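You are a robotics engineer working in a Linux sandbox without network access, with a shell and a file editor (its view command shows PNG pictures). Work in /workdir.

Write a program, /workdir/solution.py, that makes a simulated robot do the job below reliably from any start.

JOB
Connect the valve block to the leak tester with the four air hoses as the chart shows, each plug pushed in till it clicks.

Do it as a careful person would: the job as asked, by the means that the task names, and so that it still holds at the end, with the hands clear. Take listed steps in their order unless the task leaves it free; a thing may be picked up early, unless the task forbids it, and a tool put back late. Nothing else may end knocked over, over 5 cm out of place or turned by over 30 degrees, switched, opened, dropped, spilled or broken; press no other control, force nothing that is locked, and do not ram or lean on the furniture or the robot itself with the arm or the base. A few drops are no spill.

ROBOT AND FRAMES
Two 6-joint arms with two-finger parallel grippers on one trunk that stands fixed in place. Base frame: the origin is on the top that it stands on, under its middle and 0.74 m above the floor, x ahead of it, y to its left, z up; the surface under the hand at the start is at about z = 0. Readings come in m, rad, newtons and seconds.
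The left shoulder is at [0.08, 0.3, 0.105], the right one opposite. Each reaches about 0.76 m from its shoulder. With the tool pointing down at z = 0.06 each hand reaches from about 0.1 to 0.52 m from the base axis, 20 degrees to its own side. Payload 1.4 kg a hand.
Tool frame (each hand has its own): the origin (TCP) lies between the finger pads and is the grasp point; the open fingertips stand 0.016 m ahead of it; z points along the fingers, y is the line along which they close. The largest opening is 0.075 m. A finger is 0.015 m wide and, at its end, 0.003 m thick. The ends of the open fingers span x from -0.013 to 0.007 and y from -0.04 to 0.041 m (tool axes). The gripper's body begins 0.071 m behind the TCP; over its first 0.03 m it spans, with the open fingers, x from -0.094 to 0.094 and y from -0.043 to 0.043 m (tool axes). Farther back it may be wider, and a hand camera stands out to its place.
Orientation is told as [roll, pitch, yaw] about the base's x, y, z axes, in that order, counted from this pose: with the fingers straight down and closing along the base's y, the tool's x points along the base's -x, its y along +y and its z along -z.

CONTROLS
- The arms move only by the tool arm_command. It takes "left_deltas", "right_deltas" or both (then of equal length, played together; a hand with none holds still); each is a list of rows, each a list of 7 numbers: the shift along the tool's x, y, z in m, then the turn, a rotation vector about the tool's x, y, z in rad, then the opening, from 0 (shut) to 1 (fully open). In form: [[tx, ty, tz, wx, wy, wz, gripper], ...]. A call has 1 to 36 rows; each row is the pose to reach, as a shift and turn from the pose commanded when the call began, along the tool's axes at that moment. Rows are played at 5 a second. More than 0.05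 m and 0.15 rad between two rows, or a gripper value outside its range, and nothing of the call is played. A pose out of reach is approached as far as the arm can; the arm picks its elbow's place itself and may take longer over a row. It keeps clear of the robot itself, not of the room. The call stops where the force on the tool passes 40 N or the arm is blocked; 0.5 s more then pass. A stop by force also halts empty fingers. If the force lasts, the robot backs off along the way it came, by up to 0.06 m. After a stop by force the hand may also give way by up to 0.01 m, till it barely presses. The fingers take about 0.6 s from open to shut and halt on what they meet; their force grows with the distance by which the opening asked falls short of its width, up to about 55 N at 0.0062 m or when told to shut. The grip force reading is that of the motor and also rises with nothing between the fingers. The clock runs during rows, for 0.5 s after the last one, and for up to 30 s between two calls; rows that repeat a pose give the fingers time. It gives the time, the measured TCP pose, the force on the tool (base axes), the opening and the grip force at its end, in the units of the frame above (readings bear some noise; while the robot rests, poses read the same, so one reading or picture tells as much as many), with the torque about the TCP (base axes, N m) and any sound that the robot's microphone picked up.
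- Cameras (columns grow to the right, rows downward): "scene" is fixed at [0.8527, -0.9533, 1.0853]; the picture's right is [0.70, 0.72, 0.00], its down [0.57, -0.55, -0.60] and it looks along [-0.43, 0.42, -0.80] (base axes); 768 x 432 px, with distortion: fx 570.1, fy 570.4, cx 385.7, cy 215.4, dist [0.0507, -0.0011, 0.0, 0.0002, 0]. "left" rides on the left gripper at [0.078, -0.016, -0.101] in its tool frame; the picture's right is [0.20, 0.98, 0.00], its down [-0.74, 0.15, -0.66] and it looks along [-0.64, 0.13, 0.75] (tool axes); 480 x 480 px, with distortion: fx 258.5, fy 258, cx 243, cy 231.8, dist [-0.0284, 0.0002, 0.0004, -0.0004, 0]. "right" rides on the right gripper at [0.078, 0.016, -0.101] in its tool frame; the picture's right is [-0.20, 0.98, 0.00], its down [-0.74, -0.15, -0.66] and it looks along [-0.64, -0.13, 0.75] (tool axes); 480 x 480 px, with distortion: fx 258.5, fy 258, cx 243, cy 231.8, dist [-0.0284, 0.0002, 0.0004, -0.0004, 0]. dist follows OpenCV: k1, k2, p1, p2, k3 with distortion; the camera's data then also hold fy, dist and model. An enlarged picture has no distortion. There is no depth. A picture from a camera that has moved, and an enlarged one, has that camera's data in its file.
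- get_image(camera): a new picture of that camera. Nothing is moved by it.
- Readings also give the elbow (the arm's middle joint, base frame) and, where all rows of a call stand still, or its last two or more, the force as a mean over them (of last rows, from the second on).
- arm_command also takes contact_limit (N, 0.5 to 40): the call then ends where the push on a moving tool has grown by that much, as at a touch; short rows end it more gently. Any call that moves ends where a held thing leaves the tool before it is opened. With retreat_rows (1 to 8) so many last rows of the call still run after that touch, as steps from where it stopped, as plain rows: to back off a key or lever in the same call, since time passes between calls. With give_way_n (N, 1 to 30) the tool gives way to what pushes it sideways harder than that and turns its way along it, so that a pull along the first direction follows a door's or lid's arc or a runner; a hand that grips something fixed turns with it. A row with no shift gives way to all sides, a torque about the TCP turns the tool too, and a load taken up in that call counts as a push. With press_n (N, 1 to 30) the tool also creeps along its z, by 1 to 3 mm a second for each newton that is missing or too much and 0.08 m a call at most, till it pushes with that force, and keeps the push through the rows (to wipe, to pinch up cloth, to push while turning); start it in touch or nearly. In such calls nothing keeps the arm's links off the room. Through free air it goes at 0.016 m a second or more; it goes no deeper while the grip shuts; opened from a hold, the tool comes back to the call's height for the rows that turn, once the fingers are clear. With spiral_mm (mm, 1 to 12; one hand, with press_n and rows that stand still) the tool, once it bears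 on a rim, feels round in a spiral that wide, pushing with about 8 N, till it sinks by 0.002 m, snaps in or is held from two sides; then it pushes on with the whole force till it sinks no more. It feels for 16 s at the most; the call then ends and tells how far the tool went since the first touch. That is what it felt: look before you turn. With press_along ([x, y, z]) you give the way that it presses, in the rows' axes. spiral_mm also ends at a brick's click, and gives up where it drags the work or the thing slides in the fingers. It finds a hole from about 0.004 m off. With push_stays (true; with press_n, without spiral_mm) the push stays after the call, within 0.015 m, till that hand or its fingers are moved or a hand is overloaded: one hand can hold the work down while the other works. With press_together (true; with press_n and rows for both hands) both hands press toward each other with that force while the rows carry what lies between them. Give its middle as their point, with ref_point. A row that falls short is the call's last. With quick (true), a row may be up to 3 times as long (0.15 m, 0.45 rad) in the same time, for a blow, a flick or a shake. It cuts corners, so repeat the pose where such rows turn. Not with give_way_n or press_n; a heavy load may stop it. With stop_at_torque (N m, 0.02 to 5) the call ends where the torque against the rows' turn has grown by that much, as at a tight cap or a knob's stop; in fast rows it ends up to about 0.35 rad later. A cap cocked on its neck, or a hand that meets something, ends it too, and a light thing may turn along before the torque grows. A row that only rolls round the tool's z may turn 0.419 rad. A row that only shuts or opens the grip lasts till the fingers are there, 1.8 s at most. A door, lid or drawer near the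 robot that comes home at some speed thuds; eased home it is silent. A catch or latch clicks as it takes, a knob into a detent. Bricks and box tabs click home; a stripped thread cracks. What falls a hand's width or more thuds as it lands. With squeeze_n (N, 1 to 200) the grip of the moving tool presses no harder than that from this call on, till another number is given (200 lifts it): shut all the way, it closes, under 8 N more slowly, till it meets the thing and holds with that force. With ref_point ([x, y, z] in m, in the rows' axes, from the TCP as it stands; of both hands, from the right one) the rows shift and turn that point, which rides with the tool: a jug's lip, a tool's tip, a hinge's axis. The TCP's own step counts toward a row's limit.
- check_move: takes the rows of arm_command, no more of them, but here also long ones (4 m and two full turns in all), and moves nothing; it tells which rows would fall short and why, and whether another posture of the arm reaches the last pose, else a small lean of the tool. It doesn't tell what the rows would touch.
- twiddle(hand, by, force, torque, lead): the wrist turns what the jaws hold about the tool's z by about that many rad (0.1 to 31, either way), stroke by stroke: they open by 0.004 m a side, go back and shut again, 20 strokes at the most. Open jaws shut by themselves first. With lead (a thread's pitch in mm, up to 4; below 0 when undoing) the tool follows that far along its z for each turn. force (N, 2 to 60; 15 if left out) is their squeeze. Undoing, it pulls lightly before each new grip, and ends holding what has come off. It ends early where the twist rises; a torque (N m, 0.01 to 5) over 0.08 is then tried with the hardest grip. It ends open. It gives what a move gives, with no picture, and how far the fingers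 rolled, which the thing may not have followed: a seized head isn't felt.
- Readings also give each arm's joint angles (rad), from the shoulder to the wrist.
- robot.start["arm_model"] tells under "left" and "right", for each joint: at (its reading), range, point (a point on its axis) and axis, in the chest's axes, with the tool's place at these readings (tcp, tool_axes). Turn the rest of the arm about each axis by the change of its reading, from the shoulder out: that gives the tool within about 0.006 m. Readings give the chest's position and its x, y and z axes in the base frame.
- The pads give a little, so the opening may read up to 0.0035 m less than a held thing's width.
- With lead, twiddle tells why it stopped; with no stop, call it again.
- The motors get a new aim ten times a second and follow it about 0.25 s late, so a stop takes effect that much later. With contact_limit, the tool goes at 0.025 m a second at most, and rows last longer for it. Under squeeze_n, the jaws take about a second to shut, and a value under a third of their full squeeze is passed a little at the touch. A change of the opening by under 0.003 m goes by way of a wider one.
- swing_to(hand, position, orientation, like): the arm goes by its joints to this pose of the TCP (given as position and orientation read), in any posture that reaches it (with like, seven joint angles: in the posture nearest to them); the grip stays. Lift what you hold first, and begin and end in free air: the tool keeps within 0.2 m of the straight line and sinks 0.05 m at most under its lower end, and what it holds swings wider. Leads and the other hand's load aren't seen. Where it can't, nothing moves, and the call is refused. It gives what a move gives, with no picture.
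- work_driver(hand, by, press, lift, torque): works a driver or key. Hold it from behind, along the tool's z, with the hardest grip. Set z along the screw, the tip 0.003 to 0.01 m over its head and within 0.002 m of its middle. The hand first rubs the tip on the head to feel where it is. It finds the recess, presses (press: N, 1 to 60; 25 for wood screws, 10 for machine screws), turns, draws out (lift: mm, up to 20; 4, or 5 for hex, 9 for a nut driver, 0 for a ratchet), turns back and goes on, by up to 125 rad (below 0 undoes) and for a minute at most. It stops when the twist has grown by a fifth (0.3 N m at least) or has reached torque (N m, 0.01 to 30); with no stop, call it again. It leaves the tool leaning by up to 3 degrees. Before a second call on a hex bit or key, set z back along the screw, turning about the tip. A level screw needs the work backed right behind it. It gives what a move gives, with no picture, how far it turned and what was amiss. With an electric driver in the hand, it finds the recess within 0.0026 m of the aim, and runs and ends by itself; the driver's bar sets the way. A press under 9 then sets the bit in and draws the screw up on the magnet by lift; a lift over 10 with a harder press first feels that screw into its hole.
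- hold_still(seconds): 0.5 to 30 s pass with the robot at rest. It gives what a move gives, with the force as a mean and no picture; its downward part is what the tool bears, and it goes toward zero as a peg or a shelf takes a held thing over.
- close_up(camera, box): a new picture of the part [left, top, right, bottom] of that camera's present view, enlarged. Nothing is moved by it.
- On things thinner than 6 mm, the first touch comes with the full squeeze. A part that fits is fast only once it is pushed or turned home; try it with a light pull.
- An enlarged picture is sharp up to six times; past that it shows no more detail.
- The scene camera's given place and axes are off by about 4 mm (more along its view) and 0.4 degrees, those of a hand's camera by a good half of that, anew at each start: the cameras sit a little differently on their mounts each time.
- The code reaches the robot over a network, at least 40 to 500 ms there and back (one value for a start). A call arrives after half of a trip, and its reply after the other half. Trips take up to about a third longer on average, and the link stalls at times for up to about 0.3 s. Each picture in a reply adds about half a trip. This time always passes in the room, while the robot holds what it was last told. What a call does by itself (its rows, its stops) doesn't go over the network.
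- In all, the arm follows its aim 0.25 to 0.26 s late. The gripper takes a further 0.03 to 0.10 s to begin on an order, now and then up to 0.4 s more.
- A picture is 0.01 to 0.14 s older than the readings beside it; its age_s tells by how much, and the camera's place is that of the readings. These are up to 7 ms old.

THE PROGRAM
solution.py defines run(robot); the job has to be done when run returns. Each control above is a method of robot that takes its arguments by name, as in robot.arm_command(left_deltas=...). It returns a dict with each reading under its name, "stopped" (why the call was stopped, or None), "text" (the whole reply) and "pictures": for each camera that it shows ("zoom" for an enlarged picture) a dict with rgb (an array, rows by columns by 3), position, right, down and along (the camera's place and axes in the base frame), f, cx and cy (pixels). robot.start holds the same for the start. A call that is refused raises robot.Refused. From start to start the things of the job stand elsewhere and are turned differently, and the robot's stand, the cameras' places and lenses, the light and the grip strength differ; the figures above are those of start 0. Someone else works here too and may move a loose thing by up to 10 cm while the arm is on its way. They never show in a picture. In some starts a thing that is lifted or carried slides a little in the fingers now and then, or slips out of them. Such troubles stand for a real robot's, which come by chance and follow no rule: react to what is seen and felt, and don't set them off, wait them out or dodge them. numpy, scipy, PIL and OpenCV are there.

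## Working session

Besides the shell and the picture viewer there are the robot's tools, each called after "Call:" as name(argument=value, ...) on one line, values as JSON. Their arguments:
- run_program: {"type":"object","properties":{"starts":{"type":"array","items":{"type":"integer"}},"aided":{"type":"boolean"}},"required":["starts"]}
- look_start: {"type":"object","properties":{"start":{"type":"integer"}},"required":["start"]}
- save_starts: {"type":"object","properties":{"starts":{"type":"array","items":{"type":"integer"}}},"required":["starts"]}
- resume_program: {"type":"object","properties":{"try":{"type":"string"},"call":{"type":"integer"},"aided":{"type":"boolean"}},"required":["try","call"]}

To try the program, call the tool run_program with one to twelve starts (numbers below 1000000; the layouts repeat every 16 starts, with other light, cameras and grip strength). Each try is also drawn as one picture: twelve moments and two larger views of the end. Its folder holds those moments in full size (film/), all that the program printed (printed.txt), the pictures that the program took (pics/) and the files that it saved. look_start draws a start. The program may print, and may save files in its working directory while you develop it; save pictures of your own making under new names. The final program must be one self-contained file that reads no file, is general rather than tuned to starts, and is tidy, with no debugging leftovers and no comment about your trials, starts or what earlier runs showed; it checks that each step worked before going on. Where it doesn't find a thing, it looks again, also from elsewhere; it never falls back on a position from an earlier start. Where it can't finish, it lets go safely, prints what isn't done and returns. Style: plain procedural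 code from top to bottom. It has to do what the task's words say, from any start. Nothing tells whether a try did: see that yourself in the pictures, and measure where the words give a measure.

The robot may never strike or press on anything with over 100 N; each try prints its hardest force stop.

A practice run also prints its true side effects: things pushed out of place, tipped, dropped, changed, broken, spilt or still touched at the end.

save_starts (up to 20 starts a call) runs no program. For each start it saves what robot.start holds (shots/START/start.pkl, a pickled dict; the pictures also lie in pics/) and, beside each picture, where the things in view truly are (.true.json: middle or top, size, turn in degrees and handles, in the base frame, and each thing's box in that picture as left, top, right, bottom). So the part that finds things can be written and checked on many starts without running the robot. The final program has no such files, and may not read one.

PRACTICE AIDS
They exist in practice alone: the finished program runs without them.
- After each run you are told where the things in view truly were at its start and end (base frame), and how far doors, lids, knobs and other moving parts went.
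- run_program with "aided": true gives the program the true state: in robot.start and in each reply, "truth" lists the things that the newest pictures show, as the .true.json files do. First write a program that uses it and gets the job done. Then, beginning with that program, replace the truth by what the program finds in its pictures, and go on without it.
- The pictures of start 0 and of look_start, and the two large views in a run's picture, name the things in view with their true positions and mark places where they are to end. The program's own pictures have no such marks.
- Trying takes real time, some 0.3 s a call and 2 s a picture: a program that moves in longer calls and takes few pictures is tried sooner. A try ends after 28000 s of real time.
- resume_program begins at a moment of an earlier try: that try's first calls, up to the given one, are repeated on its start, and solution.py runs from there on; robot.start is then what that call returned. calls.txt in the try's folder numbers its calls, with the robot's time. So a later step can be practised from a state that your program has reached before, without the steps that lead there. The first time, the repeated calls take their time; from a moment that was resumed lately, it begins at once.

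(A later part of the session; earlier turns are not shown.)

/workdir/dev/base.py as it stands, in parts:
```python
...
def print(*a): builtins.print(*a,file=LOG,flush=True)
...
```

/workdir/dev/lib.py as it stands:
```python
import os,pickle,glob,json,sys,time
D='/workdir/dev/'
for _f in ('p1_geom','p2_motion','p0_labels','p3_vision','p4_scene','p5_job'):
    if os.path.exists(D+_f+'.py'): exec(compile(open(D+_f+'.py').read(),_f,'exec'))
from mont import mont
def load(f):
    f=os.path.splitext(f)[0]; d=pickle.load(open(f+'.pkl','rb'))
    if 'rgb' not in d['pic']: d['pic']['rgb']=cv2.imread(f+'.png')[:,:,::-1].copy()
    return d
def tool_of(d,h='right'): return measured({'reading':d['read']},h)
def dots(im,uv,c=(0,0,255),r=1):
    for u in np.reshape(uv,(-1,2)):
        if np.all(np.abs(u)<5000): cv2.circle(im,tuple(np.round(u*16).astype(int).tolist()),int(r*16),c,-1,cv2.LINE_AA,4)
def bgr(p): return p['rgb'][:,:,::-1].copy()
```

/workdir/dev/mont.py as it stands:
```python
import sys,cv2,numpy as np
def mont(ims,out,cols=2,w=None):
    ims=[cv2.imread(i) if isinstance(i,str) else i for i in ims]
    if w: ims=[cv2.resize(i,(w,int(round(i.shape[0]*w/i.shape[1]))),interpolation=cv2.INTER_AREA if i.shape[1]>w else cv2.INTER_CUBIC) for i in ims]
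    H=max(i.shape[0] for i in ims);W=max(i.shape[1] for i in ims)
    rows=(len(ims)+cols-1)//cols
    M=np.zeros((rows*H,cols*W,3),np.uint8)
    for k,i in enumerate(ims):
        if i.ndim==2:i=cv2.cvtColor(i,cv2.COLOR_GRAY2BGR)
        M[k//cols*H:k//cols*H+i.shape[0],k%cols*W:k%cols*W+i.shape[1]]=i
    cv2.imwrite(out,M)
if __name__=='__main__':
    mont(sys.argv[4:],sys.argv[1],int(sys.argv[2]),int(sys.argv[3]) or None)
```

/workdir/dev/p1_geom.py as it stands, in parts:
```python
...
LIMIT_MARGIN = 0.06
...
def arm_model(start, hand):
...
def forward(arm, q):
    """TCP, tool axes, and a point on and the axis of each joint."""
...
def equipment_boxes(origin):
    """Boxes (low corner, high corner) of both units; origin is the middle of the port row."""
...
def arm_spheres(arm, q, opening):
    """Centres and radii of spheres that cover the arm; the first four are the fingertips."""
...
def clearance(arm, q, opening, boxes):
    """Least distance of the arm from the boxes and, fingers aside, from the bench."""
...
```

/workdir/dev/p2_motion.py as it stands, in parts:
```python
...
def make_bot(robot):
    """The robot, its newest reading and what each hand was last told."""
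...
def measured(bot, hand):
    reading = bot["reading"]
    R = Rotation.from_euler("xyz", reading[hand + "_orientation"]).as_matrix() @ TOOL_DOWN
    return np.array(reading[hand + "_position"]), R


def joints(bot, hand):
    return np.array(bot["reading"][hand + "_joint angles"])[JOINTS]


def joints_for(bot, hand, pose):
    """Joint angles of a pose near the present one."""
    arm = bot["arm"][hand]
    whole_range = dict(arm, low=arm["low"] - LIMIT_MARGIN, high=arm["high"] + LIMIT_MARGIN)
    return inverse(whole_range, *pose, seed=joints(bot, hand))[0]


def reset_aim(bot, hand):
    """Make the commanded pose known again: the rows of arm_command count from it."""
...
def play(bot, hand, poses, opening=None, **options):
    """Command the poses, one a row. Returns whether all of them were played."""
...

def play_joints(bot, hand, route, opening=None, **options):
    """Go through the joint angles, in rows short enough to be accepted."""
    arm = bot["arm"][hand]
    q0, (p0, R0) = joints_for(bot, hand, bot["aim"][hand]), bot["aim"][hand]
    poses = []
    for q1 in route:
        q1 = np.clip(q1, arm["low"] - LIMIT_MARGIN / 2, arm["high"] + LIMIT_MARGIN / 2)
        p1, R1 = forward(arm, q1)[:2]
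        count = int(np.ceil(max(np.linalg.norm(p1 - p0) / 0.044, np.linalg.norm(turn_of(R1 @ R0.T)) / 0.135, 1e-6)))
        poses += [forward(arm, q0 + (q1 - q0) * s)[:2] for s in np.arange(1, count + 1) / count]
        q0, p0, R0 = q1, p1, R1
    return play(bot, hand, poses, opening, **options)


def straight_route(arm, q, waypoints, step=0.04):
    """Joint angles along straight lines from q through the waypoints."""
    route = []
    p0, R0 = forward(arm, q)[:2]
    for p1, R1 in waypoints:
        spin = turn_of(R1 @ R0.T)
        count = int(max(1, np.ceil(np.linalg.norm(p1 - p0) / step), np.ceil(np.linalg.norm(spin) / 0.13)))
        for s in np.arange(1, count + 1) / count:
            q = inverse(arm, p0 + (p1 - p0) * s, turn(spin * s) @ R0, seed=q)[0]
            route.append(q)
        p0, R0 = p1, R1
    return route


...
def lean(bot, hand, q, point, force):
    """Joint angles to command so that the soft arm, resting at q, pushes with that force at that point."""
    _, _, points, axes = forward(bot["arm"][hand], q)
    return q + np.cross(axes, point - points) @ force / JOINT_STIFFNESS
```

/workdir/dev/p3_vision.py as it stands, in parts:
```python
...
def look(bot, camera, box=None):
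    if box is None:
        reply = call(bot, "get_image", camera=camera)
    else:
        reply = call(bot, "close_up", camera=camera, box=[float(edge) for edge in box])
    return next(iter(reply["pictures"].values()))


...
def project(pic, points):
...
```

```bash
cd /workdir; python3 dev/mont.py view/a.png 3 480 runs/009_start0/{002_r,003_rz,008_r,016_r,020_rz,021_sz}.png
```

```text
(no output)
```

View /workdir/view/a.png

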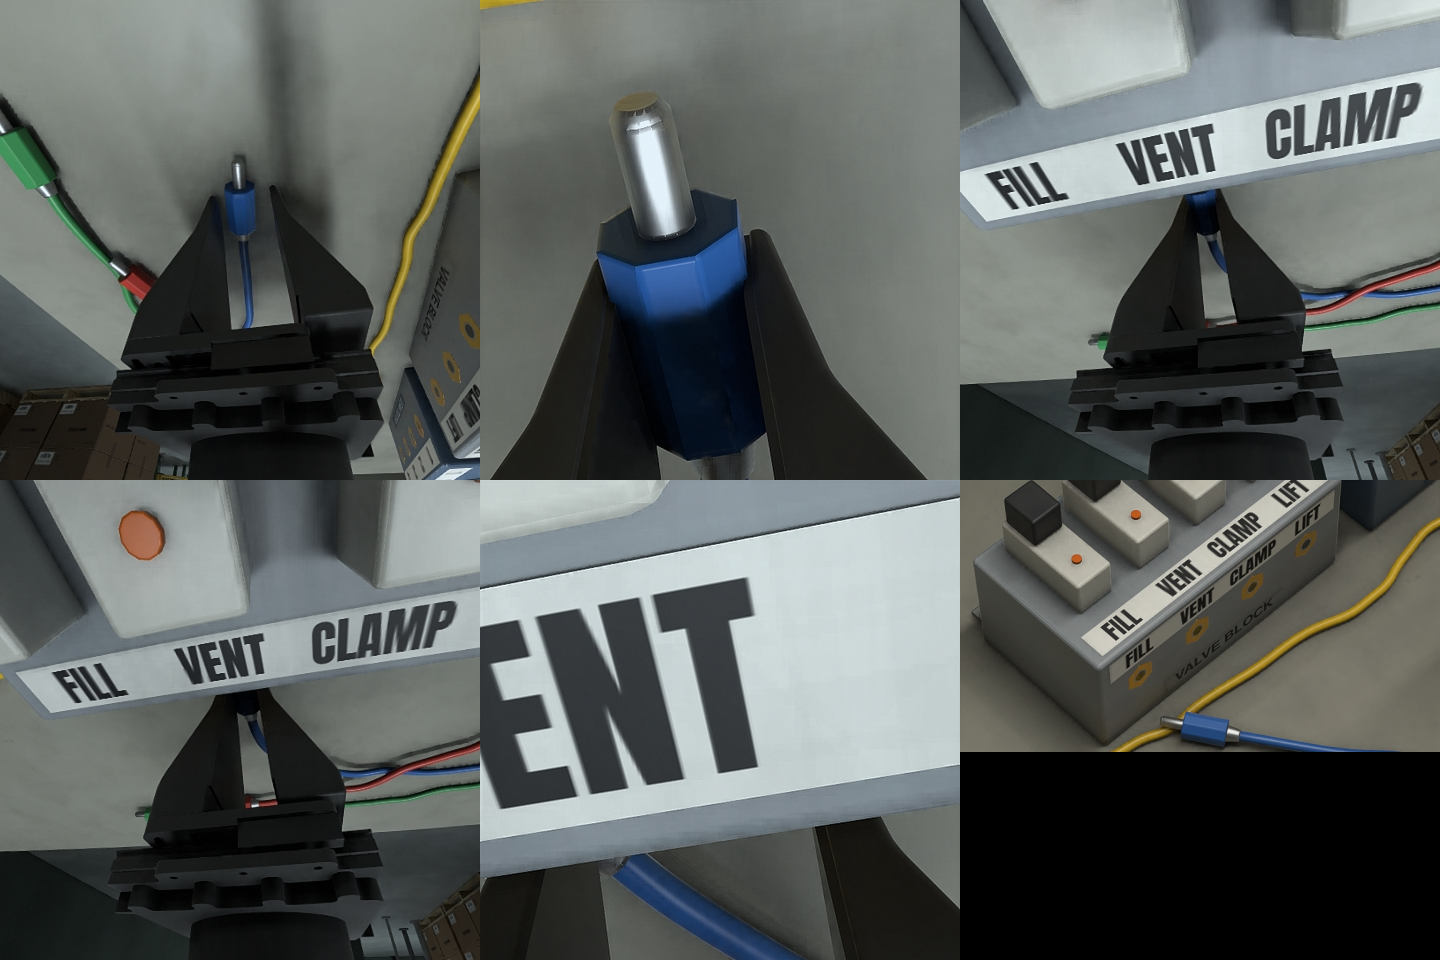

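```bash
cd /workdir/dev
python3 - <<'E'
from lib import *
s=pickle.load(open('../shots/0/start.pkl','rb')); arm=arm_model(s,'right')
B=equipment_boxes(np.array([0.31,-0.29,0.0435]))
for q in ([0,-0.25,1.75,1.45,1.57,0],[0,-0.4,1.9,1.45,1.57,0],[0,-0.5,2.1,1.4,1.57,0],[0,-0.6,2.1,1.45,1.57,0]):
    q=np.array(q);p,R,pts,_=forward(arm,q); c,r=arm_spheres(arm,q,0.03)
    print(q,p.round(3),R[:,2].round(2),'maxx %.3f'%(c[:,0]+r).max(),'clr %.3f'%clearance(arm,q,0.03,B),pts[2].round(2))
E
cat > e8.py <<'E'
def box_of(pic,pts,margin=4):
    u=project(pic,pts); h,w=pic['rgb'].shape[:2]
    lo,hi=np.maximum(u.min(0)-margin,0),np.minimum(u.max(0)+margin,[w,h]); return [*lo,*hi]
def corners(lo,hi): return np.array(list(itertools.product(*zip(lo,hi))))
def run(robot):
    bot=make_bot(robot); h='right'; reset_aim(bot,h); arm=bot['arm'][h]
    p,R=measured(bot,h)
    play_joints(bot,h,straight_route(arm,joints(bot,h),[(p+[0,0,0.11],R)])+[np.array([0,-0.5,2.1,1.4,1.57,0])])
    s=look(bot,'scene'); T=TRUTH['now']
    for lo,hi in(((-0.1,-0.95,0),(0.22,-0.42,0.27)),((0.26,-0.54,0),(0.33,-0.04,0.09)),((0.28,-0.52,0),(0.32,-0.29,0.09)),((0.28,-0.29,0),(0.32,-0.06,0.09)),((0.28,-0.85,0),(0.68,-0.38,0.02)),((0.28,-0.22,0),(0.68,0.24,0.02))):
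        look(bot,'scene',box_of(s,corners(lo,hi)))
    for t in T:
        if 'plug' in t['name']:
            u,v=np.clip(project(s,t['centre']),[64,36],[768-64,432-36]); look(bot,'scene',[u-64,v-36,u+64,v+36])
E
cat p1_geom.py p2_motion.py p0_labels.py p3_vision.py dbg.py e8.py > ../solution.py
```

```text
[ 0.   -0.25  1.75  1.45  1.57  0.  ] [ 0.257 -0.3    0.194] [ 0.19  0.   -0.98] maxx 0.387 clr 0.043 [ 0.01 -0.3   0.36]
[ 0.   -0.4   1.9   1.45  1.57  0.  ] [ 0.22  -0.3    0.181] [ 0.19  0.   -0.98] maxx 0.350 clr 0.030 [-0.02 -0.3   0.35]
[ 0.   -0.5   2.1   1.4   1.57  0.  ] [ 0.19  -0.3    0.146] [ 0.14  0.   -0.99] maxx 0.329 clr 0.002 [-0.05 -0.3   0.34]
[ 0.   -0.6   2.1   1.45  1.57  0.  ] [ 0.174 -0.3    0.156] [ 0.19  0.   -0.98] maxx 0.303 clr 0.020 [-0.07 -0.3   0.32]
```

```bash
cd /workdir/dev; sed -i 's/\[0,-0.5,2.1,1.4,1.57,0\]/[0,-0.4,1.9,1.45,1.57,0]/' e8.py; cat p1_geom.py p2_motion.py p0_labels.py p3_vision.py dbg.py e8.py > ../solution.py
```

```text
(no output)
```

Call:
run_program(starts=[16,17,18,20,21,22,23,25,26,29,30,31], aided=true)

```text
start 16: the program crashed; ended at 2 s after 2 calls; force stops 0; side effects: none; picture: runs/010_start16/film.png
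truly, at the start (base frame, m): blue air hose middle [0.467, -0.223, 0.004]; blue hose plug middle [0.424, -0.528, 0.008], turned 178.0 degrees; blue hose plug middle [0.462, 0.086, 0.008], turned -157.0 degrees; red air hose middle [0.433, -0.186, 0.005]; red hose plug middle [0.512, -0.483, 0.008], turned 41.0 degrees; red hose plug middle [0.392, 0.119, 0.008], turned -171.0 degrees; yellow air hose middle [0.335, -0.406, 0.004]; yellow hose plug middle [0.319, -0.715, 0.008], turned -179.0 degrees; yellow hose plug middle [0.35, -0.096, 0.008], turned -180.0 degrees; green air hose middle [0.529, -0.272, 0.004]; green hose plug middle [0.52, -0.582, 0.008], turned -165.0 degrees; green hose plug middle [0.535, 0.038, 0.008], turned -164.0 degrees; hose chart middle [0.072, -0.74, 0.133], turned 83.0 degrees
truly, at the end (base frame, m): blue air hose middle [0.467, -0.223, 0.004]; blue hose plug middle [0.424, -0.528, 0.008], turned 178.0 degrees; blue hose plug middle [0.462, 0.086, 0.008], turned -157.0 degrees; red air hose middle [0.433, -0.186, 0.005]; red hose plug middle [0.512, -0.483, 0.008], turned 41.0 degrees; red hose plug middle [0.392, 0.119, 0.008], turned -171.0 degrees; yellow air hose middle [0.335, -0.406, 0.004]; yellow hose plug middle [0.319, -0.715, 0.008], turned -179.0 degrees; yellow hose plug middle [0.35, -0.096, 0.008], turned -180.0 degrees; green air hose middle [0.529, -0.272, 0.004]; green hose plug middle [0.52, -0.582, 0.008], turned -165.0 degrees; green hose plug middle [0.535, 0.038, 0.008], turned -164.0 degrees; hose chart middle [0.072, -0.74, 0.133], turned 83.0 degrees
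Traceback (most recent call last):
  File "solution.py", line 619, in run
    play_joints(bot,h,straight_route(arm,joints(bot,h),[(p+[0,0,0.11],R)])+[np.array([0,-0.4,1.9,1.45,1.57,0])])
    ~~~~~~~~~~~^^^^^^^^^^^^^^^^^^^^^^^^^^^^^^^^^^^^^^^^^^^^^^^^^^^^^^^^^^^^^^^^^^^^^^^^^^^^^^^^^^^^^^^^^^^^^^^^^
  File "solution.py", line 225, in play_joints
    return play(bot, hand, poses, opening, **options)
  File "solution.py", line 206, in play
    reply = call(bot, "arm_command", **{hand + "_deltas": rows}, **options)
  File "solution.py", line 594, in call
    t=time.time(); r=_call(bot,control,**a); NCALL[0]+=1
                     ~~~~~^^^^^^^^^^^^^^^^^
  File "solution.py", line 163, in call
    reply = getattr(bot["robot"], control)(**arguments)
Refused: row 4 steps farther than a row can; nothing moved

start 17: the program crashed; ended at 1 s after 2 calls; force stops 0; side effects: none; picture: runs/010_start17/film.png
truly, at the start (base frame, m): blue air hose middle [0.379, -0.203, 0.004]; blue hose plug middle [0.369, -0.513, 0.008], turned -179.0 degrees; blue hose plug middle [0.391, 0.106, 0.008], turned -177.0 degrees; red air hose middle [0.485, -0.396, 0.005]; red hose plug middle [0.47, -0.703, 0.008], turned -9.0 degrees; red hose plug middle [0.537, -0.092, 0.008], turned -176.0 degrees; yellow air hose middle [0.414, -0.318, 0.004]; yellow hose plug middle [0.412, -0.627, 0.008], turned -164.0 degrees; yellow hose plug middle [0.467, -0.015, 0.008], turned 71.0 degrees; green air hose middle [0.488, -0.28, 0.004]; green hose plug middle [0.534, -0.586, 0.008], turned -173.0 degrees; green hose plug middle [0.444, 0.025, 0.008], turned -77.0 degrees; hose chart middle [-0.016, -0.663, 0.133], turned 85.0 degrees
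truly, at the end (base frame, m): blue air hose middle [0.379, -0.203, 0.004]; blue hose plug middle [0.369, -0.513, 0.008], turned -179.0 degrees; blue hose plug middle [0.391, 0.106, 0.008], turned -177.0 degrees; red air hose middle [0.485, -0.396, 0.005]; red hose plug middle [0.47, -0.703, 0.008], turned -9.0 degrees; red hose plug middle [0.537, -0.092, 0.008], turned -176.0 degrees; yellow air hose middle [0.414, -0.318, 0.004]; yellow hose plug middle [0.412, -0.627, 0.008], turned -164.0 degrees; yellow hose plug middle [0.467, -0.015, 0.008], turned 71.0 degrees; green air hose middle [0.488, -0.28, 0.004]; green hose plug middle [0.534, -0.586, 0.008], turned -173.0 degrees; green hose plug middle [0.444, 0.025, 0.008], turned -77.0 degrees; hose chart middle [-0.016, -0.663, 0.133], turned 85.0 degrees
Traceback (most recent call last):
  File "solution.py", line 619, in run
    play_joints(bot,h,straight_route(arm,joints(bot,h),[(p+[0,0,0.11],R)])+[np.array([0,-0.4,1.9,1.45,1.57,0])])
    ~~~~~~~~~~~^^^^^^^^^^^^^^^^^^^^^^^^^^^^^^^^^^^^^^^^^^^^^^^^^^^^^^^^^^^^^^^^^^^^^^^^^^^^^^^^^^^^^^^^^^^^^^^^^
  File "solution.py", line 225, in play_joints
    return play(bot, hand, poses, opening, **options)
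  File "solution.py", line 206, in play
    reply = call(bot, "arm_command", **{hand + "_deltas": rows}, **options)
  File "solution.py", line 594, in call
    t=time.time(); r=_call(bot,control,**a); NCALL[0]+=1
                     ~~~~~^^^^^^^^^^^^^^^^^
  File "solution.py", line 163, in call
    reply = getattr(bot["robot"], control)(**arguments)
Refused: row 4 steps farther than a row can; nothing moved

start 18: the program crashed; ended at 1 s after 2 calls; force stops 0; side effects: none; picture: runs/010_start18/film.png
truly, at the start (base frame, m): blue air hose middle [0.472, -0.346, 0.004]; blue hose plug middle [0.46, -0.655, 0.008], turned -176.0 degrees; blue hose plug middle [0.472, -0.037, 0.008], turned 178.0 degrees; red air hose middle [0.503, -0.198, 0.005]; red hose plug middle [0.424, -0.498, 0.008], turned 139.0 degrees; red hose plug middle [0.53, 0.108, 0.008], turned -165.0 degrees; yellow air hose middle [0.381, -0.268, 0.004]; yellow hose plug middle [0.398, -0.577, 0.008], turned -173.0 degrees; yellow hose plug middle [0.362, 0.042, 0.008], turned -173.0 degrees; green air hose middle [0.535, -0.135, 0.005]; green hose plug middle [0.579, -0.438, 0.008], turned -171.0 degrees; green hose plug middle [0.418, 0.148, 0.008], turned 19.0 degrees; hose chart middle [-0.011, -0.711, 0.133], turned 94.0 degrees
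truly, at the end (base frame, m): blue air hose middle [0.472, -0.346, 0.004]; blue hose plug middle [0.46, -0.655, 0.008], turned -176.0 degrees; blue hose plug middle [0.472, -0.037, 0.008], turned 178.0 degrees; red air hose middle [0.503, -0.198, 0.005]; red hose plug middle [0.424, -0.498, 0.008], turned 139.0 degrees; red hose plug middle [0.53, 0.108, 0.008], turned -165.0 degrees; yellow air hose middle [0.381, -0.268, 0.004]; yellow hose plug middle [0.398, -0.577, 0.008], turned -173.0 degrees; yellow hose plug middle [0.362, 0.042, 0.008], turned -173.0 degrees; green air hose middle [0.535, -0.135, 0.005]; green hose plug middle [0.579, -0.438, 0.008], turned -171.0 degrees; green hose plug middle [0.418, 0.148, 0.008], turned 19.0 degrees; hose chart middle [-0.011, -0.711, 0.133], turned 94.0 degrees
Traceback (most recent call last):
  File "solution.py", line 619, in run
    play_joints(bot,h,straight_route(arm,joints(bot,h),[(p+[0,0,0.11],R)])+[np.array([0,-0.4,1.9,1.45,1.57,0])])
    ~~~~~~~~~~~^^^^^^^^^^^^^^^^^^^^^^^^^^^^^^^^^^^^^^^^^^^^^^^^^^^^^^^^^^^^^^^^^^^^^^^^^^^^^^^^^^^^^^^^^^^^^^^^^
  File "solution.py", line 225, in play_joints
    return play(bot, hand, poses, opening, **options)
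  File "solution.py", line 206, in play
    reply = call(bot, "arm_command", **{hand + "_deltas": rows}, **options)
  File "solution.py", line 594, in call
    t=time.time(); r=_call(bot,control,**a); NCALL[0]+=1
                     ~~~~~^^^^^^^^^^^^^^^^^
  File "solution.py", line 163, in call
    reply = getattr(bot["robot"], control)(**arguments)
Refused: row 4 steps farther than a row can; nothing moved

start 20: the program crashed; ended at 1 s after 2 calls; force stops 0; side effects: none; picture: runs/010_start20/film.png
truly, at the start (base frame, m): blue air hose middle [0.419, -0.246, 0.004]; blue hose plug middle [0.448, -0.554, 0.008], turned -171.0 degrees; blue hose plug middle [0.39, 0.063, 0.008], turned -169.0 degrees; red air hose middle [0.575, -0.341, 0.004]; red hose plug middle [0.58, -0.652, 0.008], turned -178.0 degrees; red hose plug middle [0.572, -0.032, 0.008], turned -177.0 degrees; yellow air hose middle [0.352, -0.441, 0.004]; yellow hose plug middle [0.345, -0.75, 0.008], turned -177.0 degrees; yellow hose plug middle [0.357, -0.13, 0.008], turned -178.0 degrees; green air hose middle [0.481, -0.391, 0.004]; green hose plug middle [0.457, -0.7, 0.008], turned 180.0 degrees; green hose plug middle [0.504, -0.082, 0.008], turned -179.0 degrees; hose chart middle [0.084, -0.735, 0.133], turned 93.0 degrees
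truly, at the end (base frame, m): blue air hose middle [0.419, -0.246, 0.004]; blue hose plug middle [0.448, -0.554, 0.008], turned -171.0 degrees; blue hose plug middle [0.39, 0.063, 0.008], turned -169.0 degrees; red air hose middle [0.575, -0.341, 0.004]; red hose plug middle [0.58, -0.652, 0.008], turned -178.0 degrees; red hose plug middle [0.572, -0.032, 0.008], turned -177.0 degrees; yellow air hose middle [0.352, -0.441, 0.004]; yellow hose plug middle [0.345, -0.75, 0.008], turned -177.0 degrees; yellow hose plug middle [0.357, -0.13, 0.008], turned -178.0 degrees; green air hose middle [0.481, -0.391, 0.004]; green hose plug middle [0.457, -0.7, 0.008], turned 180.0 degrees; green hose plug middle [0.504, -0.082, 0.008], turned -179.0 degrees; hose chart middle [0.084, -0.735, 0.133], turned 93.0 degrees
Traceback (most recent call last):
  File "solution.py", line 619, in run
    play_joints(bot,h,straight_route(arm,joints(bot,h),[(p+[0,0,0.11],R)])+[np.array([0,-0.4,1.9,1.45,1.57,0])])
    ~~~~~~~~~~~^^^^^^^^^^^^^^^^^^^^^^^^^^^^^^^^^^^^^^^^^^^^^^^^^^^^^^^^^^^^^^^^^^^^^^^^^^^^^^^^^^^^^^^^^^^^^^^^^
  File "solution.py", line 225, in play_joints
    return play(bot, hand, poses, opening, **options)
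  File "solution.py", line 206, in play
    reply = call(bot, "arm_command", **{hand + "_deltas": rows}, **options)
  File "solution.py", line 594, in call
    t=time.time(); r=_call(bot,control,**a); NCALL[0]+=1
                     ~~~~~^^^^^^^^^^^^^^^^^
  File "solution.py", line 163, in call
    reply = getattr(bot["robot"], control)(**arguments)
Refused: row 4 steps farther than a row can; nothing moved

start 21: the program ran to its end; ended at 5 s after 17 calls; force stops 0; side effects: none; picture: runs/010_start21/film.png
truly, at the start (base frame, m): blue air hose middle [0.35, -0.232, 0.004]; blue hose plug middle [0.341, -0.542, 0.008], turned -178.0 degrees; blue hose plug middle [0.361, 0.078, 0.008], turned -176.0 degrees; red air hose middle [0.58, -0.381, 0.004]; red hose plug middle [0.589, -0.691, 0.008], turned -177.0 degrees; red hose plug middle [0.573, -0.071, 0.008], turned -176.0 degrees; yellow air hose middle [0.391, -0.301, 0.004]; yellow hose plug middle [0.35, -0.608, 0.008], turned 176.0 degrees; yellow hose plug middle [0.431, 0.007, 0.008], turned 176.0 degrees; green air hose middle [0.479, -0.324, 0.004]; green hose plug middle [0.466, -0.633, 0.008], turned -178.0 degrees; green hose plug middle [0.492, -0.014, 0.008], turned -177.0 degrees
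truly, at the end (base frame, m): blue air hose middle [0.35, -0.232, 0.004]; blue hose plug middle [0.341, -0.542, 0.008], turned -178.0 degrees; blue hose plug middle [0.361, 0.078, 0.008], turned -176.0 degrees; red air hose middle [0.58, -0.381, 0.004]; red hose plug middle [0.589, -0.691, 0.008], turned -177.0 degrees; red hose plug middle [0.573, -0.071, 0.008], turned -176.0 degrees; yellow air hose middle [0.391, -0.301, 0.004]; yellow hose plug middle [0.35, -0.608, 0.008], turned 176.0 degrees; yellow hose plug middle [0.431, 0.007, 0.008], turned 176.0 degrees; green air hose middle [0.479, -0.324, 0.004]; green hose plug middle [0.466, -0.633, 0.008], turned -178.0 degrees; green hose plug middle [0.492, -0.014, 0.008], turned -177.0 degrees

start 22: the program ran to its end; ended at 8 s after 17 calls; force stops 0; side effects: none; picture: runs/010_start22/film.png
truly, at the start (base frame, m): blue air hose middle [0.461, -0.236, 0.004]; blue hose plug middle [0.441, -0.546, 0.008], turned -180.0 degrees; blue hose plug middle [0.482, 0.073, 0.008], turned -177.0 degrees; red air hose middle [0.566, -0.395, 0.004]; red hose plug middle [0.555, -0.705, 0.008], turned 179.0 degrees; red hose plug middle [0.58, -0.086, 0.008], turned 180.0 degrees; yellow air hose middle [0.383, -0.409, 0.008]; yellow hose plug middle [0.414, -0.717, 0.008], turned -172.0 degrees; yellow hose plug middle [0.374, -0.098, 0.008], turned 1.0 degrees; green air hose middle [0.395, -0.388, 0.004]; green hose plug middle [0.335, -0.691, 0.008], turned 175.0 degrees; green hose plug middle [0.434, -0.08, 0.008], turned -169.0 degrees
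truly, at the end (base frame, m): blue air hose middle [0.461, -0.236, 0.004]; blue hose plug middle [0.441, -0.546, 0.008], turned -180.0 degrees; blue hose plug middle [0.482, 0.073, 0.008], turned -177.0 degrees; red air hose middle [0.566, -0.395, 0.004]; red hose plug middle [0.555, -0.705, 0.008], turned 179.0 degrees; red hose plug middle [0.58, -0.086, 0.008], turned 180.0 degrees; yellow air hose middle [0.383, -0.409, 0.008]; yellow hose plug middle [0.414, -0.717, 0.008], turned -172.0 degrees; yellow hose plug middle [0.374, -0.098, 0.008], turned 1.0 degrees; green air hose middle [0.395, -0.388, 0.004]; green hose plug middle [0.335, -0.691, 0.008], turned 175.0 degrees; green hose plug middle [0.434, -0.08, 0.008], turned -169.0 degrees; hose chart middle [0.041, -0.696, 0.133], turned 96.0 degrees

start 23: the program crashed; ended at 1 s after 2 calls; force stops 0; side effects: none; picture: runs/010_start23/film.png
truly, at the start (base frame, m): blue air hose middle [0.351, -0.221, 0.006]; blue hose plug middle [0.343, -0.531, 0.008], turned -178.0 degrees; blue hose plug middle [0.38, 0.088, 0.008], turned -3.0 degrees; red air hose middle [0.578, -0.302, 0.004]; red hose plug middle [0.559, -0.612, 0.008], turned 178.0 degrees; red hose plug middle [0.6, 0.007, 0.008], turned 178.0 degrees; yellow air hose middle [0.388, -0.323, 0.004]; yellow hose plug middle [0.398, -0.631, 0.008], turned -168.0 degrees; yellow hose plug middle [0.335, -0.019, 0.008], turned -103.0 degrees; green air hose middle [0.474, -0.171, 0.004]; green hose plug middle [0.489, -0.48, 0.008], turned -173.0 degrees; green hose plug middle [0.458, 0.139, 0.008], turned -171.0 degrees; hose chart middle [0.048, -0.713, 0.133], turned 93.0 degrees
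truly, at the end (base frame, m): blue air hose middle [0.351, -0.221, 0.006]; blue hose plug middle [0.343, -0.531, 0.008], turned -178.0 degrees; blue hose plug middle [0.38, 0.088, 0.008], turned -3.0 degrees; red air hose middle [0.578, -0.302, 0.004]; red hose plug middle [0.559, -0.612, 0.008], turned 178.0 degrees; red hose plug middle [0.6, 0.007, 0.008], turned 178.0 degrees; yellow air hose middle [0.388, -0.323, 0.004]; yellow hose plug middle [0.398, -0.631, 0.008], turned -168.0 degrees; yellow hose plug middle [0.335, -0.019, 0.008], turned -103.0 degrees; green air hose middle [0.474, -0.171, 0.004]; green hose plug middle [0.489, -0.48, 0.008], turned -173.0 degrees; green hose plug middle [0.458, 0.139, 0.008], turned -171.0 degrees; hose chart middle [0.048, -0.713, 0.133], turned 93.0 degrees
Traceback (most recent call last):
  File "solution.py", line 619, in run
    play_joints(bot,h,straight_route(arm,joints(bot,h),[(p+[0,0,0.11],R)])+[np.array([0,-0.4,1.9,1.45,1.57,0])])
    ~~~~~~~~~~~^^^^^^^^^^^^^^^^^^^^^^^^^^^^^^^^^^^^^^^^^^^^^^^^^^^^^^^^^^^^^^^^^^^^^^^^^^^^^^^^^^^^^^^^^^^^^^^^^
  File "solution.py", line 225, in play_joints
    return play(bot, hand, poses, opening, **options)
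  File "solution.py", line 206, in play
    reply = call(bot, "arm_command", **{hand + "_deltas": rows}, **options)
  File "solution.py", line 594, in call
    t=time.time(); r=_call(bot,control,**a); NCALL[0]+=1
                     ~~~~~^^^^^^^^^^^^^^^^^
  File "solution.py", line 163, in call
    reply = getattr(bot["robot"], control)(**arguments)
Refused: row 4 steps farther than a row can; nothing moved

start 25: the program ran to its end; ended at 5 s after 17 calls; force stops 0; side effects: none; picture: runs/010_start25/film.png
truly, at the start (base frame, m): blue air hose middle [0.441, -0.313, 0.005]; blue hose plug middle [0.435, -0.622, 0.008], turned -176.0 degrees; blue hose plug middle [0.471, -0.008, 0.008], turned 79.0 degrees; red air hose middle [0.44, -0.245, 0.007]; red hose plug middle [0.463, -0.551, 0.008], turned 77.0 degrees; red hose plug middle [0.461, 0.063, 0.008], turned -179.0 degrees; yellow air hose middle [0.38, -0.274, 0.004]; yellow hose plug middle [0.35, -0.582, 0.008], turned 178.0 degrees; green air hose middle [0.512, -0.337, 0.004]; green hose plug middle [0.475, -0.645, 0.008], turned 178.0 degrees; green hose plug middle [0.549, -0.029, 0.008], turned -180.0 degrees
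truly, at the end (base frame, m): blue air hose middle [0.441, -0.313, 0.005]; blue hose plug middle [0.435, -0.622, 0.008], turned -176.0 degrees; blue hose plug middle [0.471, -0.008, 0.008], turned 79.0 degrees; red air hose middle [0.44, -0.245, 0.007]; red hose plug middle [0.463, -0.551, 0.008], turned 77.0 degrees; red hose plug middle [0.461, 0.063, 0.008], turned -179.0 degrees; yellow air hose middle [0.38, -0.274, 0.004]; yellow hose plug middle [0.35, -0.582, 0.008], turned 178.0 degrees; yellow hose plug middle [0.409, 0.035, 0.008], turned 178.0 degrees; green air hose middle [0.512, -0.337, 0.004]; green hose plug middle [0.475, -0.645, 0.008], turned 178.0 degrees; green hose plug middle [0.549, -0.029, 0.008], turned -180.0 degrees

start 26: the program crashed; ended at 1 s after 2 calls; force stops 0; side effects: none; picture: runs/010_start26/film.png
truly, at the start (base frame, m): blue air hose middle [0.377, -0.304, 0.007]; blue hose plug middle [0.333, -0.606, 0.009], turned -15.0 degrees; blue hose plug middle [0.325, -0.006, 0.008], turned -158.0 degrees; red air hose middle [0.51, -0.355, 0.005]; red hose plug middle [0.464, -0.657, 0.008], turned 173.0 degrees; red hose plug middle [0.542, -0.048, 0.008], turned 179.0 degrees; yellow air hose middle [0.487, -0.433, 0.007]; yellow hose plug middle [0.525, -0.734, 0.008], turned -172.0 degrees; yellow hose plug middle [0.373, -0.16, 0.008], turned 45.0 degrees; green air hose middle [0.44, -0.183, 0.005]; green hose plug middle [0.342, -0.469, 0.008], turned -45.0 degrees; green hose plug middle [0.472, 0.123, 0.008], turned -180.0 degrees; hose chart middle [0.008, -0.667, 0.133], turned 91.0 degrees
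truly, at the end (base frame, m): blue air hose middle [0.377, -0.304, 0.007]; blue hose plug middle [0.333, -0.606, 0.009], turned -15.0 degrees; blue hose plug middle [0.325, -0.006, 0.008], turned -158.0 degrees; red air hose middle [0.51, -0.355, 0.005]; red hose plug middle [0.464, -0.657, 0.008], turned 173.0 degrees; red hose plug middle [0.542, -0.048, 0.008], turned 179.0 degrees; yellow air hose middle [0.487, -0.433, 0.007]; yellow hose plug middle [0.525, -0.734, 0.008], turned -172.0 degrees; yellow hose plug middle [0.373, -0.16, 0.008], turned 45.0 degrees; green air hose middle [0.44, -0.183, 0.005]; green hose plug middle [0.342, -0.469, 0.008], turned -45.0 degrees; green hose plug middle [0.472, 0.123, 0.008], turned -180.0 degrees; hose chart middle [0.008, -0.667, 0.133], turned 91.0 degrees
Traceback (most recent call last):
  File "solution.py", line 619, in run
    play_joints(bot,h,straight_route(arm,joints(bot,h),[(p+[0,0,0.11],R)])+[np.array([0,-0.4,1.9,1.45,1.57,0])])
    ~~~~~~~~~~~^^^^^^^^^^^^^^^^^^^^^^^^^^^^^^^^^^^^^^^^^^^^^^^^^^^^^^^^^^^^^^^^^^^^^^^^^^^^^^^^^^^^^^^^^^^^^^^^^
  File "solution.py", line 225, in play_joints
    return play(bot, hand, poses, opening, **options)
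  File "solution.py", line 206, in play
    reply = call(bot, "arm_command", **{hand + "_deltas": rows}, **options)
  File "solution.py", line 594, in call
    t=time.time(); r=_call(bot,control,**a); NCALL[0]+=1
                     ~~~~~^^^^^^^^^^^^^^^^^
  File "solution.py", line 163, in call
    reply = getattr(bot["robot"], control)(**arguments)
Refused: row 4 steps farther than a row can; nothing moved

start 29: the program crashed; ended at 1 s after 2 calls; force stops 0; side effects: none; picture: runs/010_start29/film.png
truly, at the start (base frame, m): blue air hose middle [0.384, -0.198, 0.004]; blue hose plug middle [0.444, -0.498, 0.008], turned -172.0 degrees; blue hose plug middle [0.324, 0.103, 0.008], turned -167.0 degrees; red air hose middle [0.568, -0.38, 0.004]; red hose plug middle [0.552, -0.69, 0.008], turned 178.0 degrees; red hose plug middle [0.586, -0.071, 0.008], turned 179.0 degrees; yellow air hose middle [0.366, -0.277, 0.006]; yellow hose plug middle [0.441, -0.577, 0.008], turned 91.0 degrees; yellow hose plug middle [0.318, 0.028, 0.009], turned 93.0 degrees; green air hose middle [0.385, -0.377, 0.006]; green hose plug middle [0.356, -0.684, 0.009], turned 89.0 degrees; green hose plug middle [0.477, -0.084, 0.008], turned 8.0 degrees; hose chart middle [0.125, -0.701, 0.133], turned 105.0 degrees
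truly, at the end (base frame, m): blue air hose middle [0.384, -0.198, 0.004]; blue hose plug middle [0.444, -0.498, 0.008], turned -172.0 degrees; blue hose plug middle [0.324, 0.103, 0.008], turned -167.0 degrees; red air hose middle [0.568, -0.38, 0.004]; red hose plug middle [0.552, -0.69, 0.008], turned 178.0 degrees; red hose plug middle [0.586, -0.071, 0.008], turned 179.0 degrees; yellow air hose middle [0.366, -0.277, 0.006]; yellow hose plug middle [0.441, -0.577, 0.008], turned 91.0 degrees; yellow hose plug middle [0.318, 0.028, 0.009], turned 93.0 degrees; green air hose middle [0.385, -0.377, 0.006]; green hose plug middle [0.356, -0.684, 0.009], turned 89.0 degrees; green hose plug middle [0.477, -0.084, 0.008], turned 8.0 degrees; hose chart middle [0.125, -0.701, 0.133], turned 105.0 degrees
Traceback (most recent call last):
  File "solution.py", line 619, in run
    play_joints(bot,h,straight_route(arm,joints(bot,h),[(p+[0,0,0.11],R)])+[np.array([0,-0.4,1.9,1.45,1.57,0])])
    ~~~~~~~~~~~^^^^^^^^^^^^^^^^^^^^^^^^^^^^^^^^^^^^^^^^^^^^^^^^^^^^^^^^^^^^^^^^^^^^^^^^^^^^^^^^^^^^^^^^^^^^^^^^^
  File "solution.py", line 225, in play_joints
    return play(bot, hand, poses, opening, **options)
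  File "solution.py", line 206, in play
    reply = call(bot, "arm_command", **{hand + "_deltas": rows}, **options)
  File "solution.py", line 594, in call
    t=time.time(); r=_call(bot,control,**a); NCALL[0]+=1
                     ~~~~~^^^^^^^^^^^^^^^^^
  File "solution.py", line 163, in call
    reply = getattr(bot["robot"], control)(**arguments)
Refused: row 4 steps farther than a row can; nothing moved

start 30: the program crashed; ended at 1 s after 2 calls; force stops 0; side effects: none; picture: runs/010_start30/film.png
truly, at the start (base frame, m): blue air hose middle [0.45, -0.304, 0.004]; blue hose plug middle [0.448, -0.614, 0.008], turned -168.0 degrees; blue hose plug middle [0.464, 0.006, 0.008], turned -173.0 degrees; red air hose middle [0.483, -0.442, 0.004]; red hose plug middle [0.47, -0.752, 0.008], turned -164.0 degrees; red hose plug middle [0.485, -0.131, 0.008], turned -170.0 degrees; yellow air hose middle [0.352, -0.274, 0.004]; yellow hose plug middle [0.327, -0.581, 0.008], turned 174.0 degrees; yellow hose plug middle [0.349, 0.036, 0.008], turned -173.0 degrees; green air hose middle [0.512, -0.252, 0.004]; green hose plug middle [0.522, -0.562, 0.008], turned -174.0 degrees; green hose plug middle [0.501, 0.058, 0.008], turned -172.0 degrees; hose chart middle [0.014, -0.717, 0.133], turned 103.0 degrees
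truly, at the end (base frame, m): blue air hose middle [0.45, -0.304, 0.004]; blue hose plug middle [0.448, -0.614, 0.008], turned -168.0 degrees; blue hose plug middle [0.464, 0.006, 0.008], turned -173.0 degrees; red air hose middle [0.483, -0.442, 0.004]; red hose plug middle [0.47, -0.752, 0.008], turned -164.0 degrees; red hose plug middle [0.485, -0.131, 0.008], turned -170.0 degrees; yellow air hose middle [0.352, -0.274, 0.004]; yellow hose plug middle [0.327, -0.581, 0.008], turned 174.0 degrees; yellow hose plug middle [0.349, 0.036, 0.008], turned -173.0 degrees; green air hose middle [0.512, -0.252, 0.004]; green hose plug middle [0.522, -0.562, 0.008], turned -174.0 degrees; green hose plug middle [0.501, 0.058, 0.008], turned -172.0 degrees; hose chart middle [0.014, -0.717, 0.133], turned 103.0 degrees
Traceback (most recent call last):
  File "solution.py", line 619, in run
    play_joints(bot,h,straight_route(arm,joints(bot,h),[(p+[0,0,0.11],R)])+[np.array([0,-0.4,1.9,1.45,1.57,0])])
    ~~~~~~~~~~~^^^^^^^^^^^^^^^^^^^^^^^^^^^^^^^^^^^^^^^^^^^^^^^^^^^^^^^^^^^^^^^^^^^^^^^^^^^^^^^^^^^^^^^^^^^^^^^^^
  File "solution.py", line 225, in play_joints
    return play(bot, hand, poses, opening, **options)
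  File "solution.py", line 206, in play
    reply = call(bot, "arm_command", **{hand + "_deltas": rows}, **options)
  File "solution.py", line 594, in call
    t=time.time(); r=_call(bot,control,**a); NCALL[0]+=1
                     ~~~~~^^^^^^^^^^^^^^^^^
  File "solution.py", line 163, in call
    reply = getattr(bot["robot"], control)(**arguments)
Refused: row 4 steps farther than a row can; nothing moved

start 31: the program crashed; ended at 2 s after 2 calls; force stops 0; side effects: none; picture: runs/010_start31/film.png
truly, at the start (base frame, m): blue air hose middle [0.415, -0.319, 0.004]; blue hose plug middle [0.391, -0.628, 0.008], turned -169.0 degrees; blue hose plug middle [0.464, -0.013, 0.008], turned -175.0 degrees; red air hose middle [0.521, -0.429, 0.004]; red hose plug middle [0.596, -0.729, 0.008], turned -155.0 degrees; red hose plug middle [0.451, -0.127, 0.008], turned -83.0 degrees; yellow air hose middle [0.36, -0.4, 0.004]; yellow hose plug middle [0.379, -0.708, 0.008], turned -179.0 degrees; yellow hose plug middle [0.34, -0.09, 0.008], turned -174.0 degrees; green air hose middle [0.53, -0.332, 0.005]; green hose plug middle [0.502, -0.638, 0.008], turned 77.0 degrees; green hose plug middle [0.511, -0.024, 0.008], turned -9.0 degrees; hose chart middle [0.018, -0.683, 0.133], turned 76.0 degrees
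truly, at the end (base frame, m): blue air hose middle [0.415, -0.319, 0.004]; blue hose plug middle [0.391, -0.628, 0.008], turned -169.0 degrees; blue hose plug middle [0.464, -0.013, 0.008], turned -175.0 degrees; red air hose middle [0.521, -0.429, 0.004]; red hose plug middle [0.596, -0.729, 0.008], turned -155.0 degrees; red hose plug middle [0.451, -0.127, 0.008], turned -83.0 degrees; yellow air hose middle [0.36, -0.4, 0.004]; yellow hose plug middle [0.379, -0.708, 0.008], turned -179.0 degrees; yellow hose plug middle [0.34, -0.09, 0.008], turned -174.0 degrees; green air hose middle [0.53, -0.332, 0.005]; green hose plug middle [0.502, -0.638, 0.008], turned 77.0 degrees; green hose plug middle [0.511, -0.024, 0.008], turned -9.0 degrees; hose chart middle [0.018, -0.683, 0.133], turned 76.0 degrees
Traceback (most recent call last):
  File "solution.py", line 619, in run
    play_joints(bot,h,straight_route(arm,joints(bot,h),[(p+[0,0,0.11],R)])+[np.array([0,-0.4,1.9,1.45,1.57,0])])
    ~~~~~~~~~~~^^^^^^^^^^^^^^^^^^^^^^^^^^^^^^^^^^^^^^^^^^^^^^^^^^^^^^^^^^^^^^^^^^^^^^^^^^^^^^^^^^^^^^^^^^^^^^^^^
  File "solution.py", line 225, in play_joints
    return play(bot, hand, poses, opening, **options)
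  File "solution.py", line 206, in play
    reply = call(bot, "arm_command", **{hand + "_deltas": rows}, **options)
  File "solution.py", line 594, in call
    t=time.time(); r=_call(bot,control,**a); NCALL[0]+=1
                     ~~~~~^^^^^^^^^^^^^^^^^
  File "solution.py", line 163, in call
    reply = getattr(bot["robot"], control)(**arguments)
Refused: row 4 steps farther than a row can; nothing moved
```

```bash
cd /workdir; ls runs; cat runs/*_start16/log.txt | head -5 | cut -c1-200
```

```text
002_start2
003_start0
003_start1
004_start0
004_start2
004_start3
004_start5
005_start0
006_start6
007_start0
008_start5
009_start0
010_start16
010_start17
010_start18
010_start20
010_start21
010_start22
010_start23
010_start25
010_start26
010_start29
010_start30
010_start31
  #1 t=1.1 (1s) swing r n=0 [187.1, -631.0, 116.7] F [0.1, -0.2, -0.3] op 0.0751 
```

```bash
cd /workdir/dev; python3 - <<'E'
s=open('p2_motion.py').read()
a=s.index('def play_joints'); b=s.index('def straight_route')
s=s[:a]+'''def play_joints(bot, hand, route, opening=None, **options):
    """Go through the joint angles, in rows short enough to be accepted."""
    arm = bot["arm"][hand]
    q0, poses = joints_for(bot, hand, bot["aim"][hand]), [bot["aim"][hand]]
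    for q1 in route:
        q1 = np.clip(q1, arm["low"] - LIMIT_MARGIN / 2, arm["high"] + LIMIT_MARGIN / 2)
        for count in range(1, 100):
            rows = [forward(arm, q0 + (q1 - q0) * s)[:2] for s in np.arange(1, count + 1) / count]
            if all(np.linalg.norm(a[0] - b[0]) < 0.048 and np.trace(a[1].T @ b[1]) > 1 + 2 * np.cos(0.145)
                   for a, b in zip(poses[-1:] + rows, rows)):
                break
        q0, poses = q1, poses + rows
    return play(bot, hand, poses[1:], opening, **options)


'''+s[b:]
open('p2_motion.py','w').write(s)
E
cd ..; python3 dev/mont.py view/a.png 3 600 runs/010_start21/00{1,2,4}*.png runs/010_start22/00{1,5,6}*.png runs/010_start25/00{1,3,7}*.png
```

```text
(no output)
```

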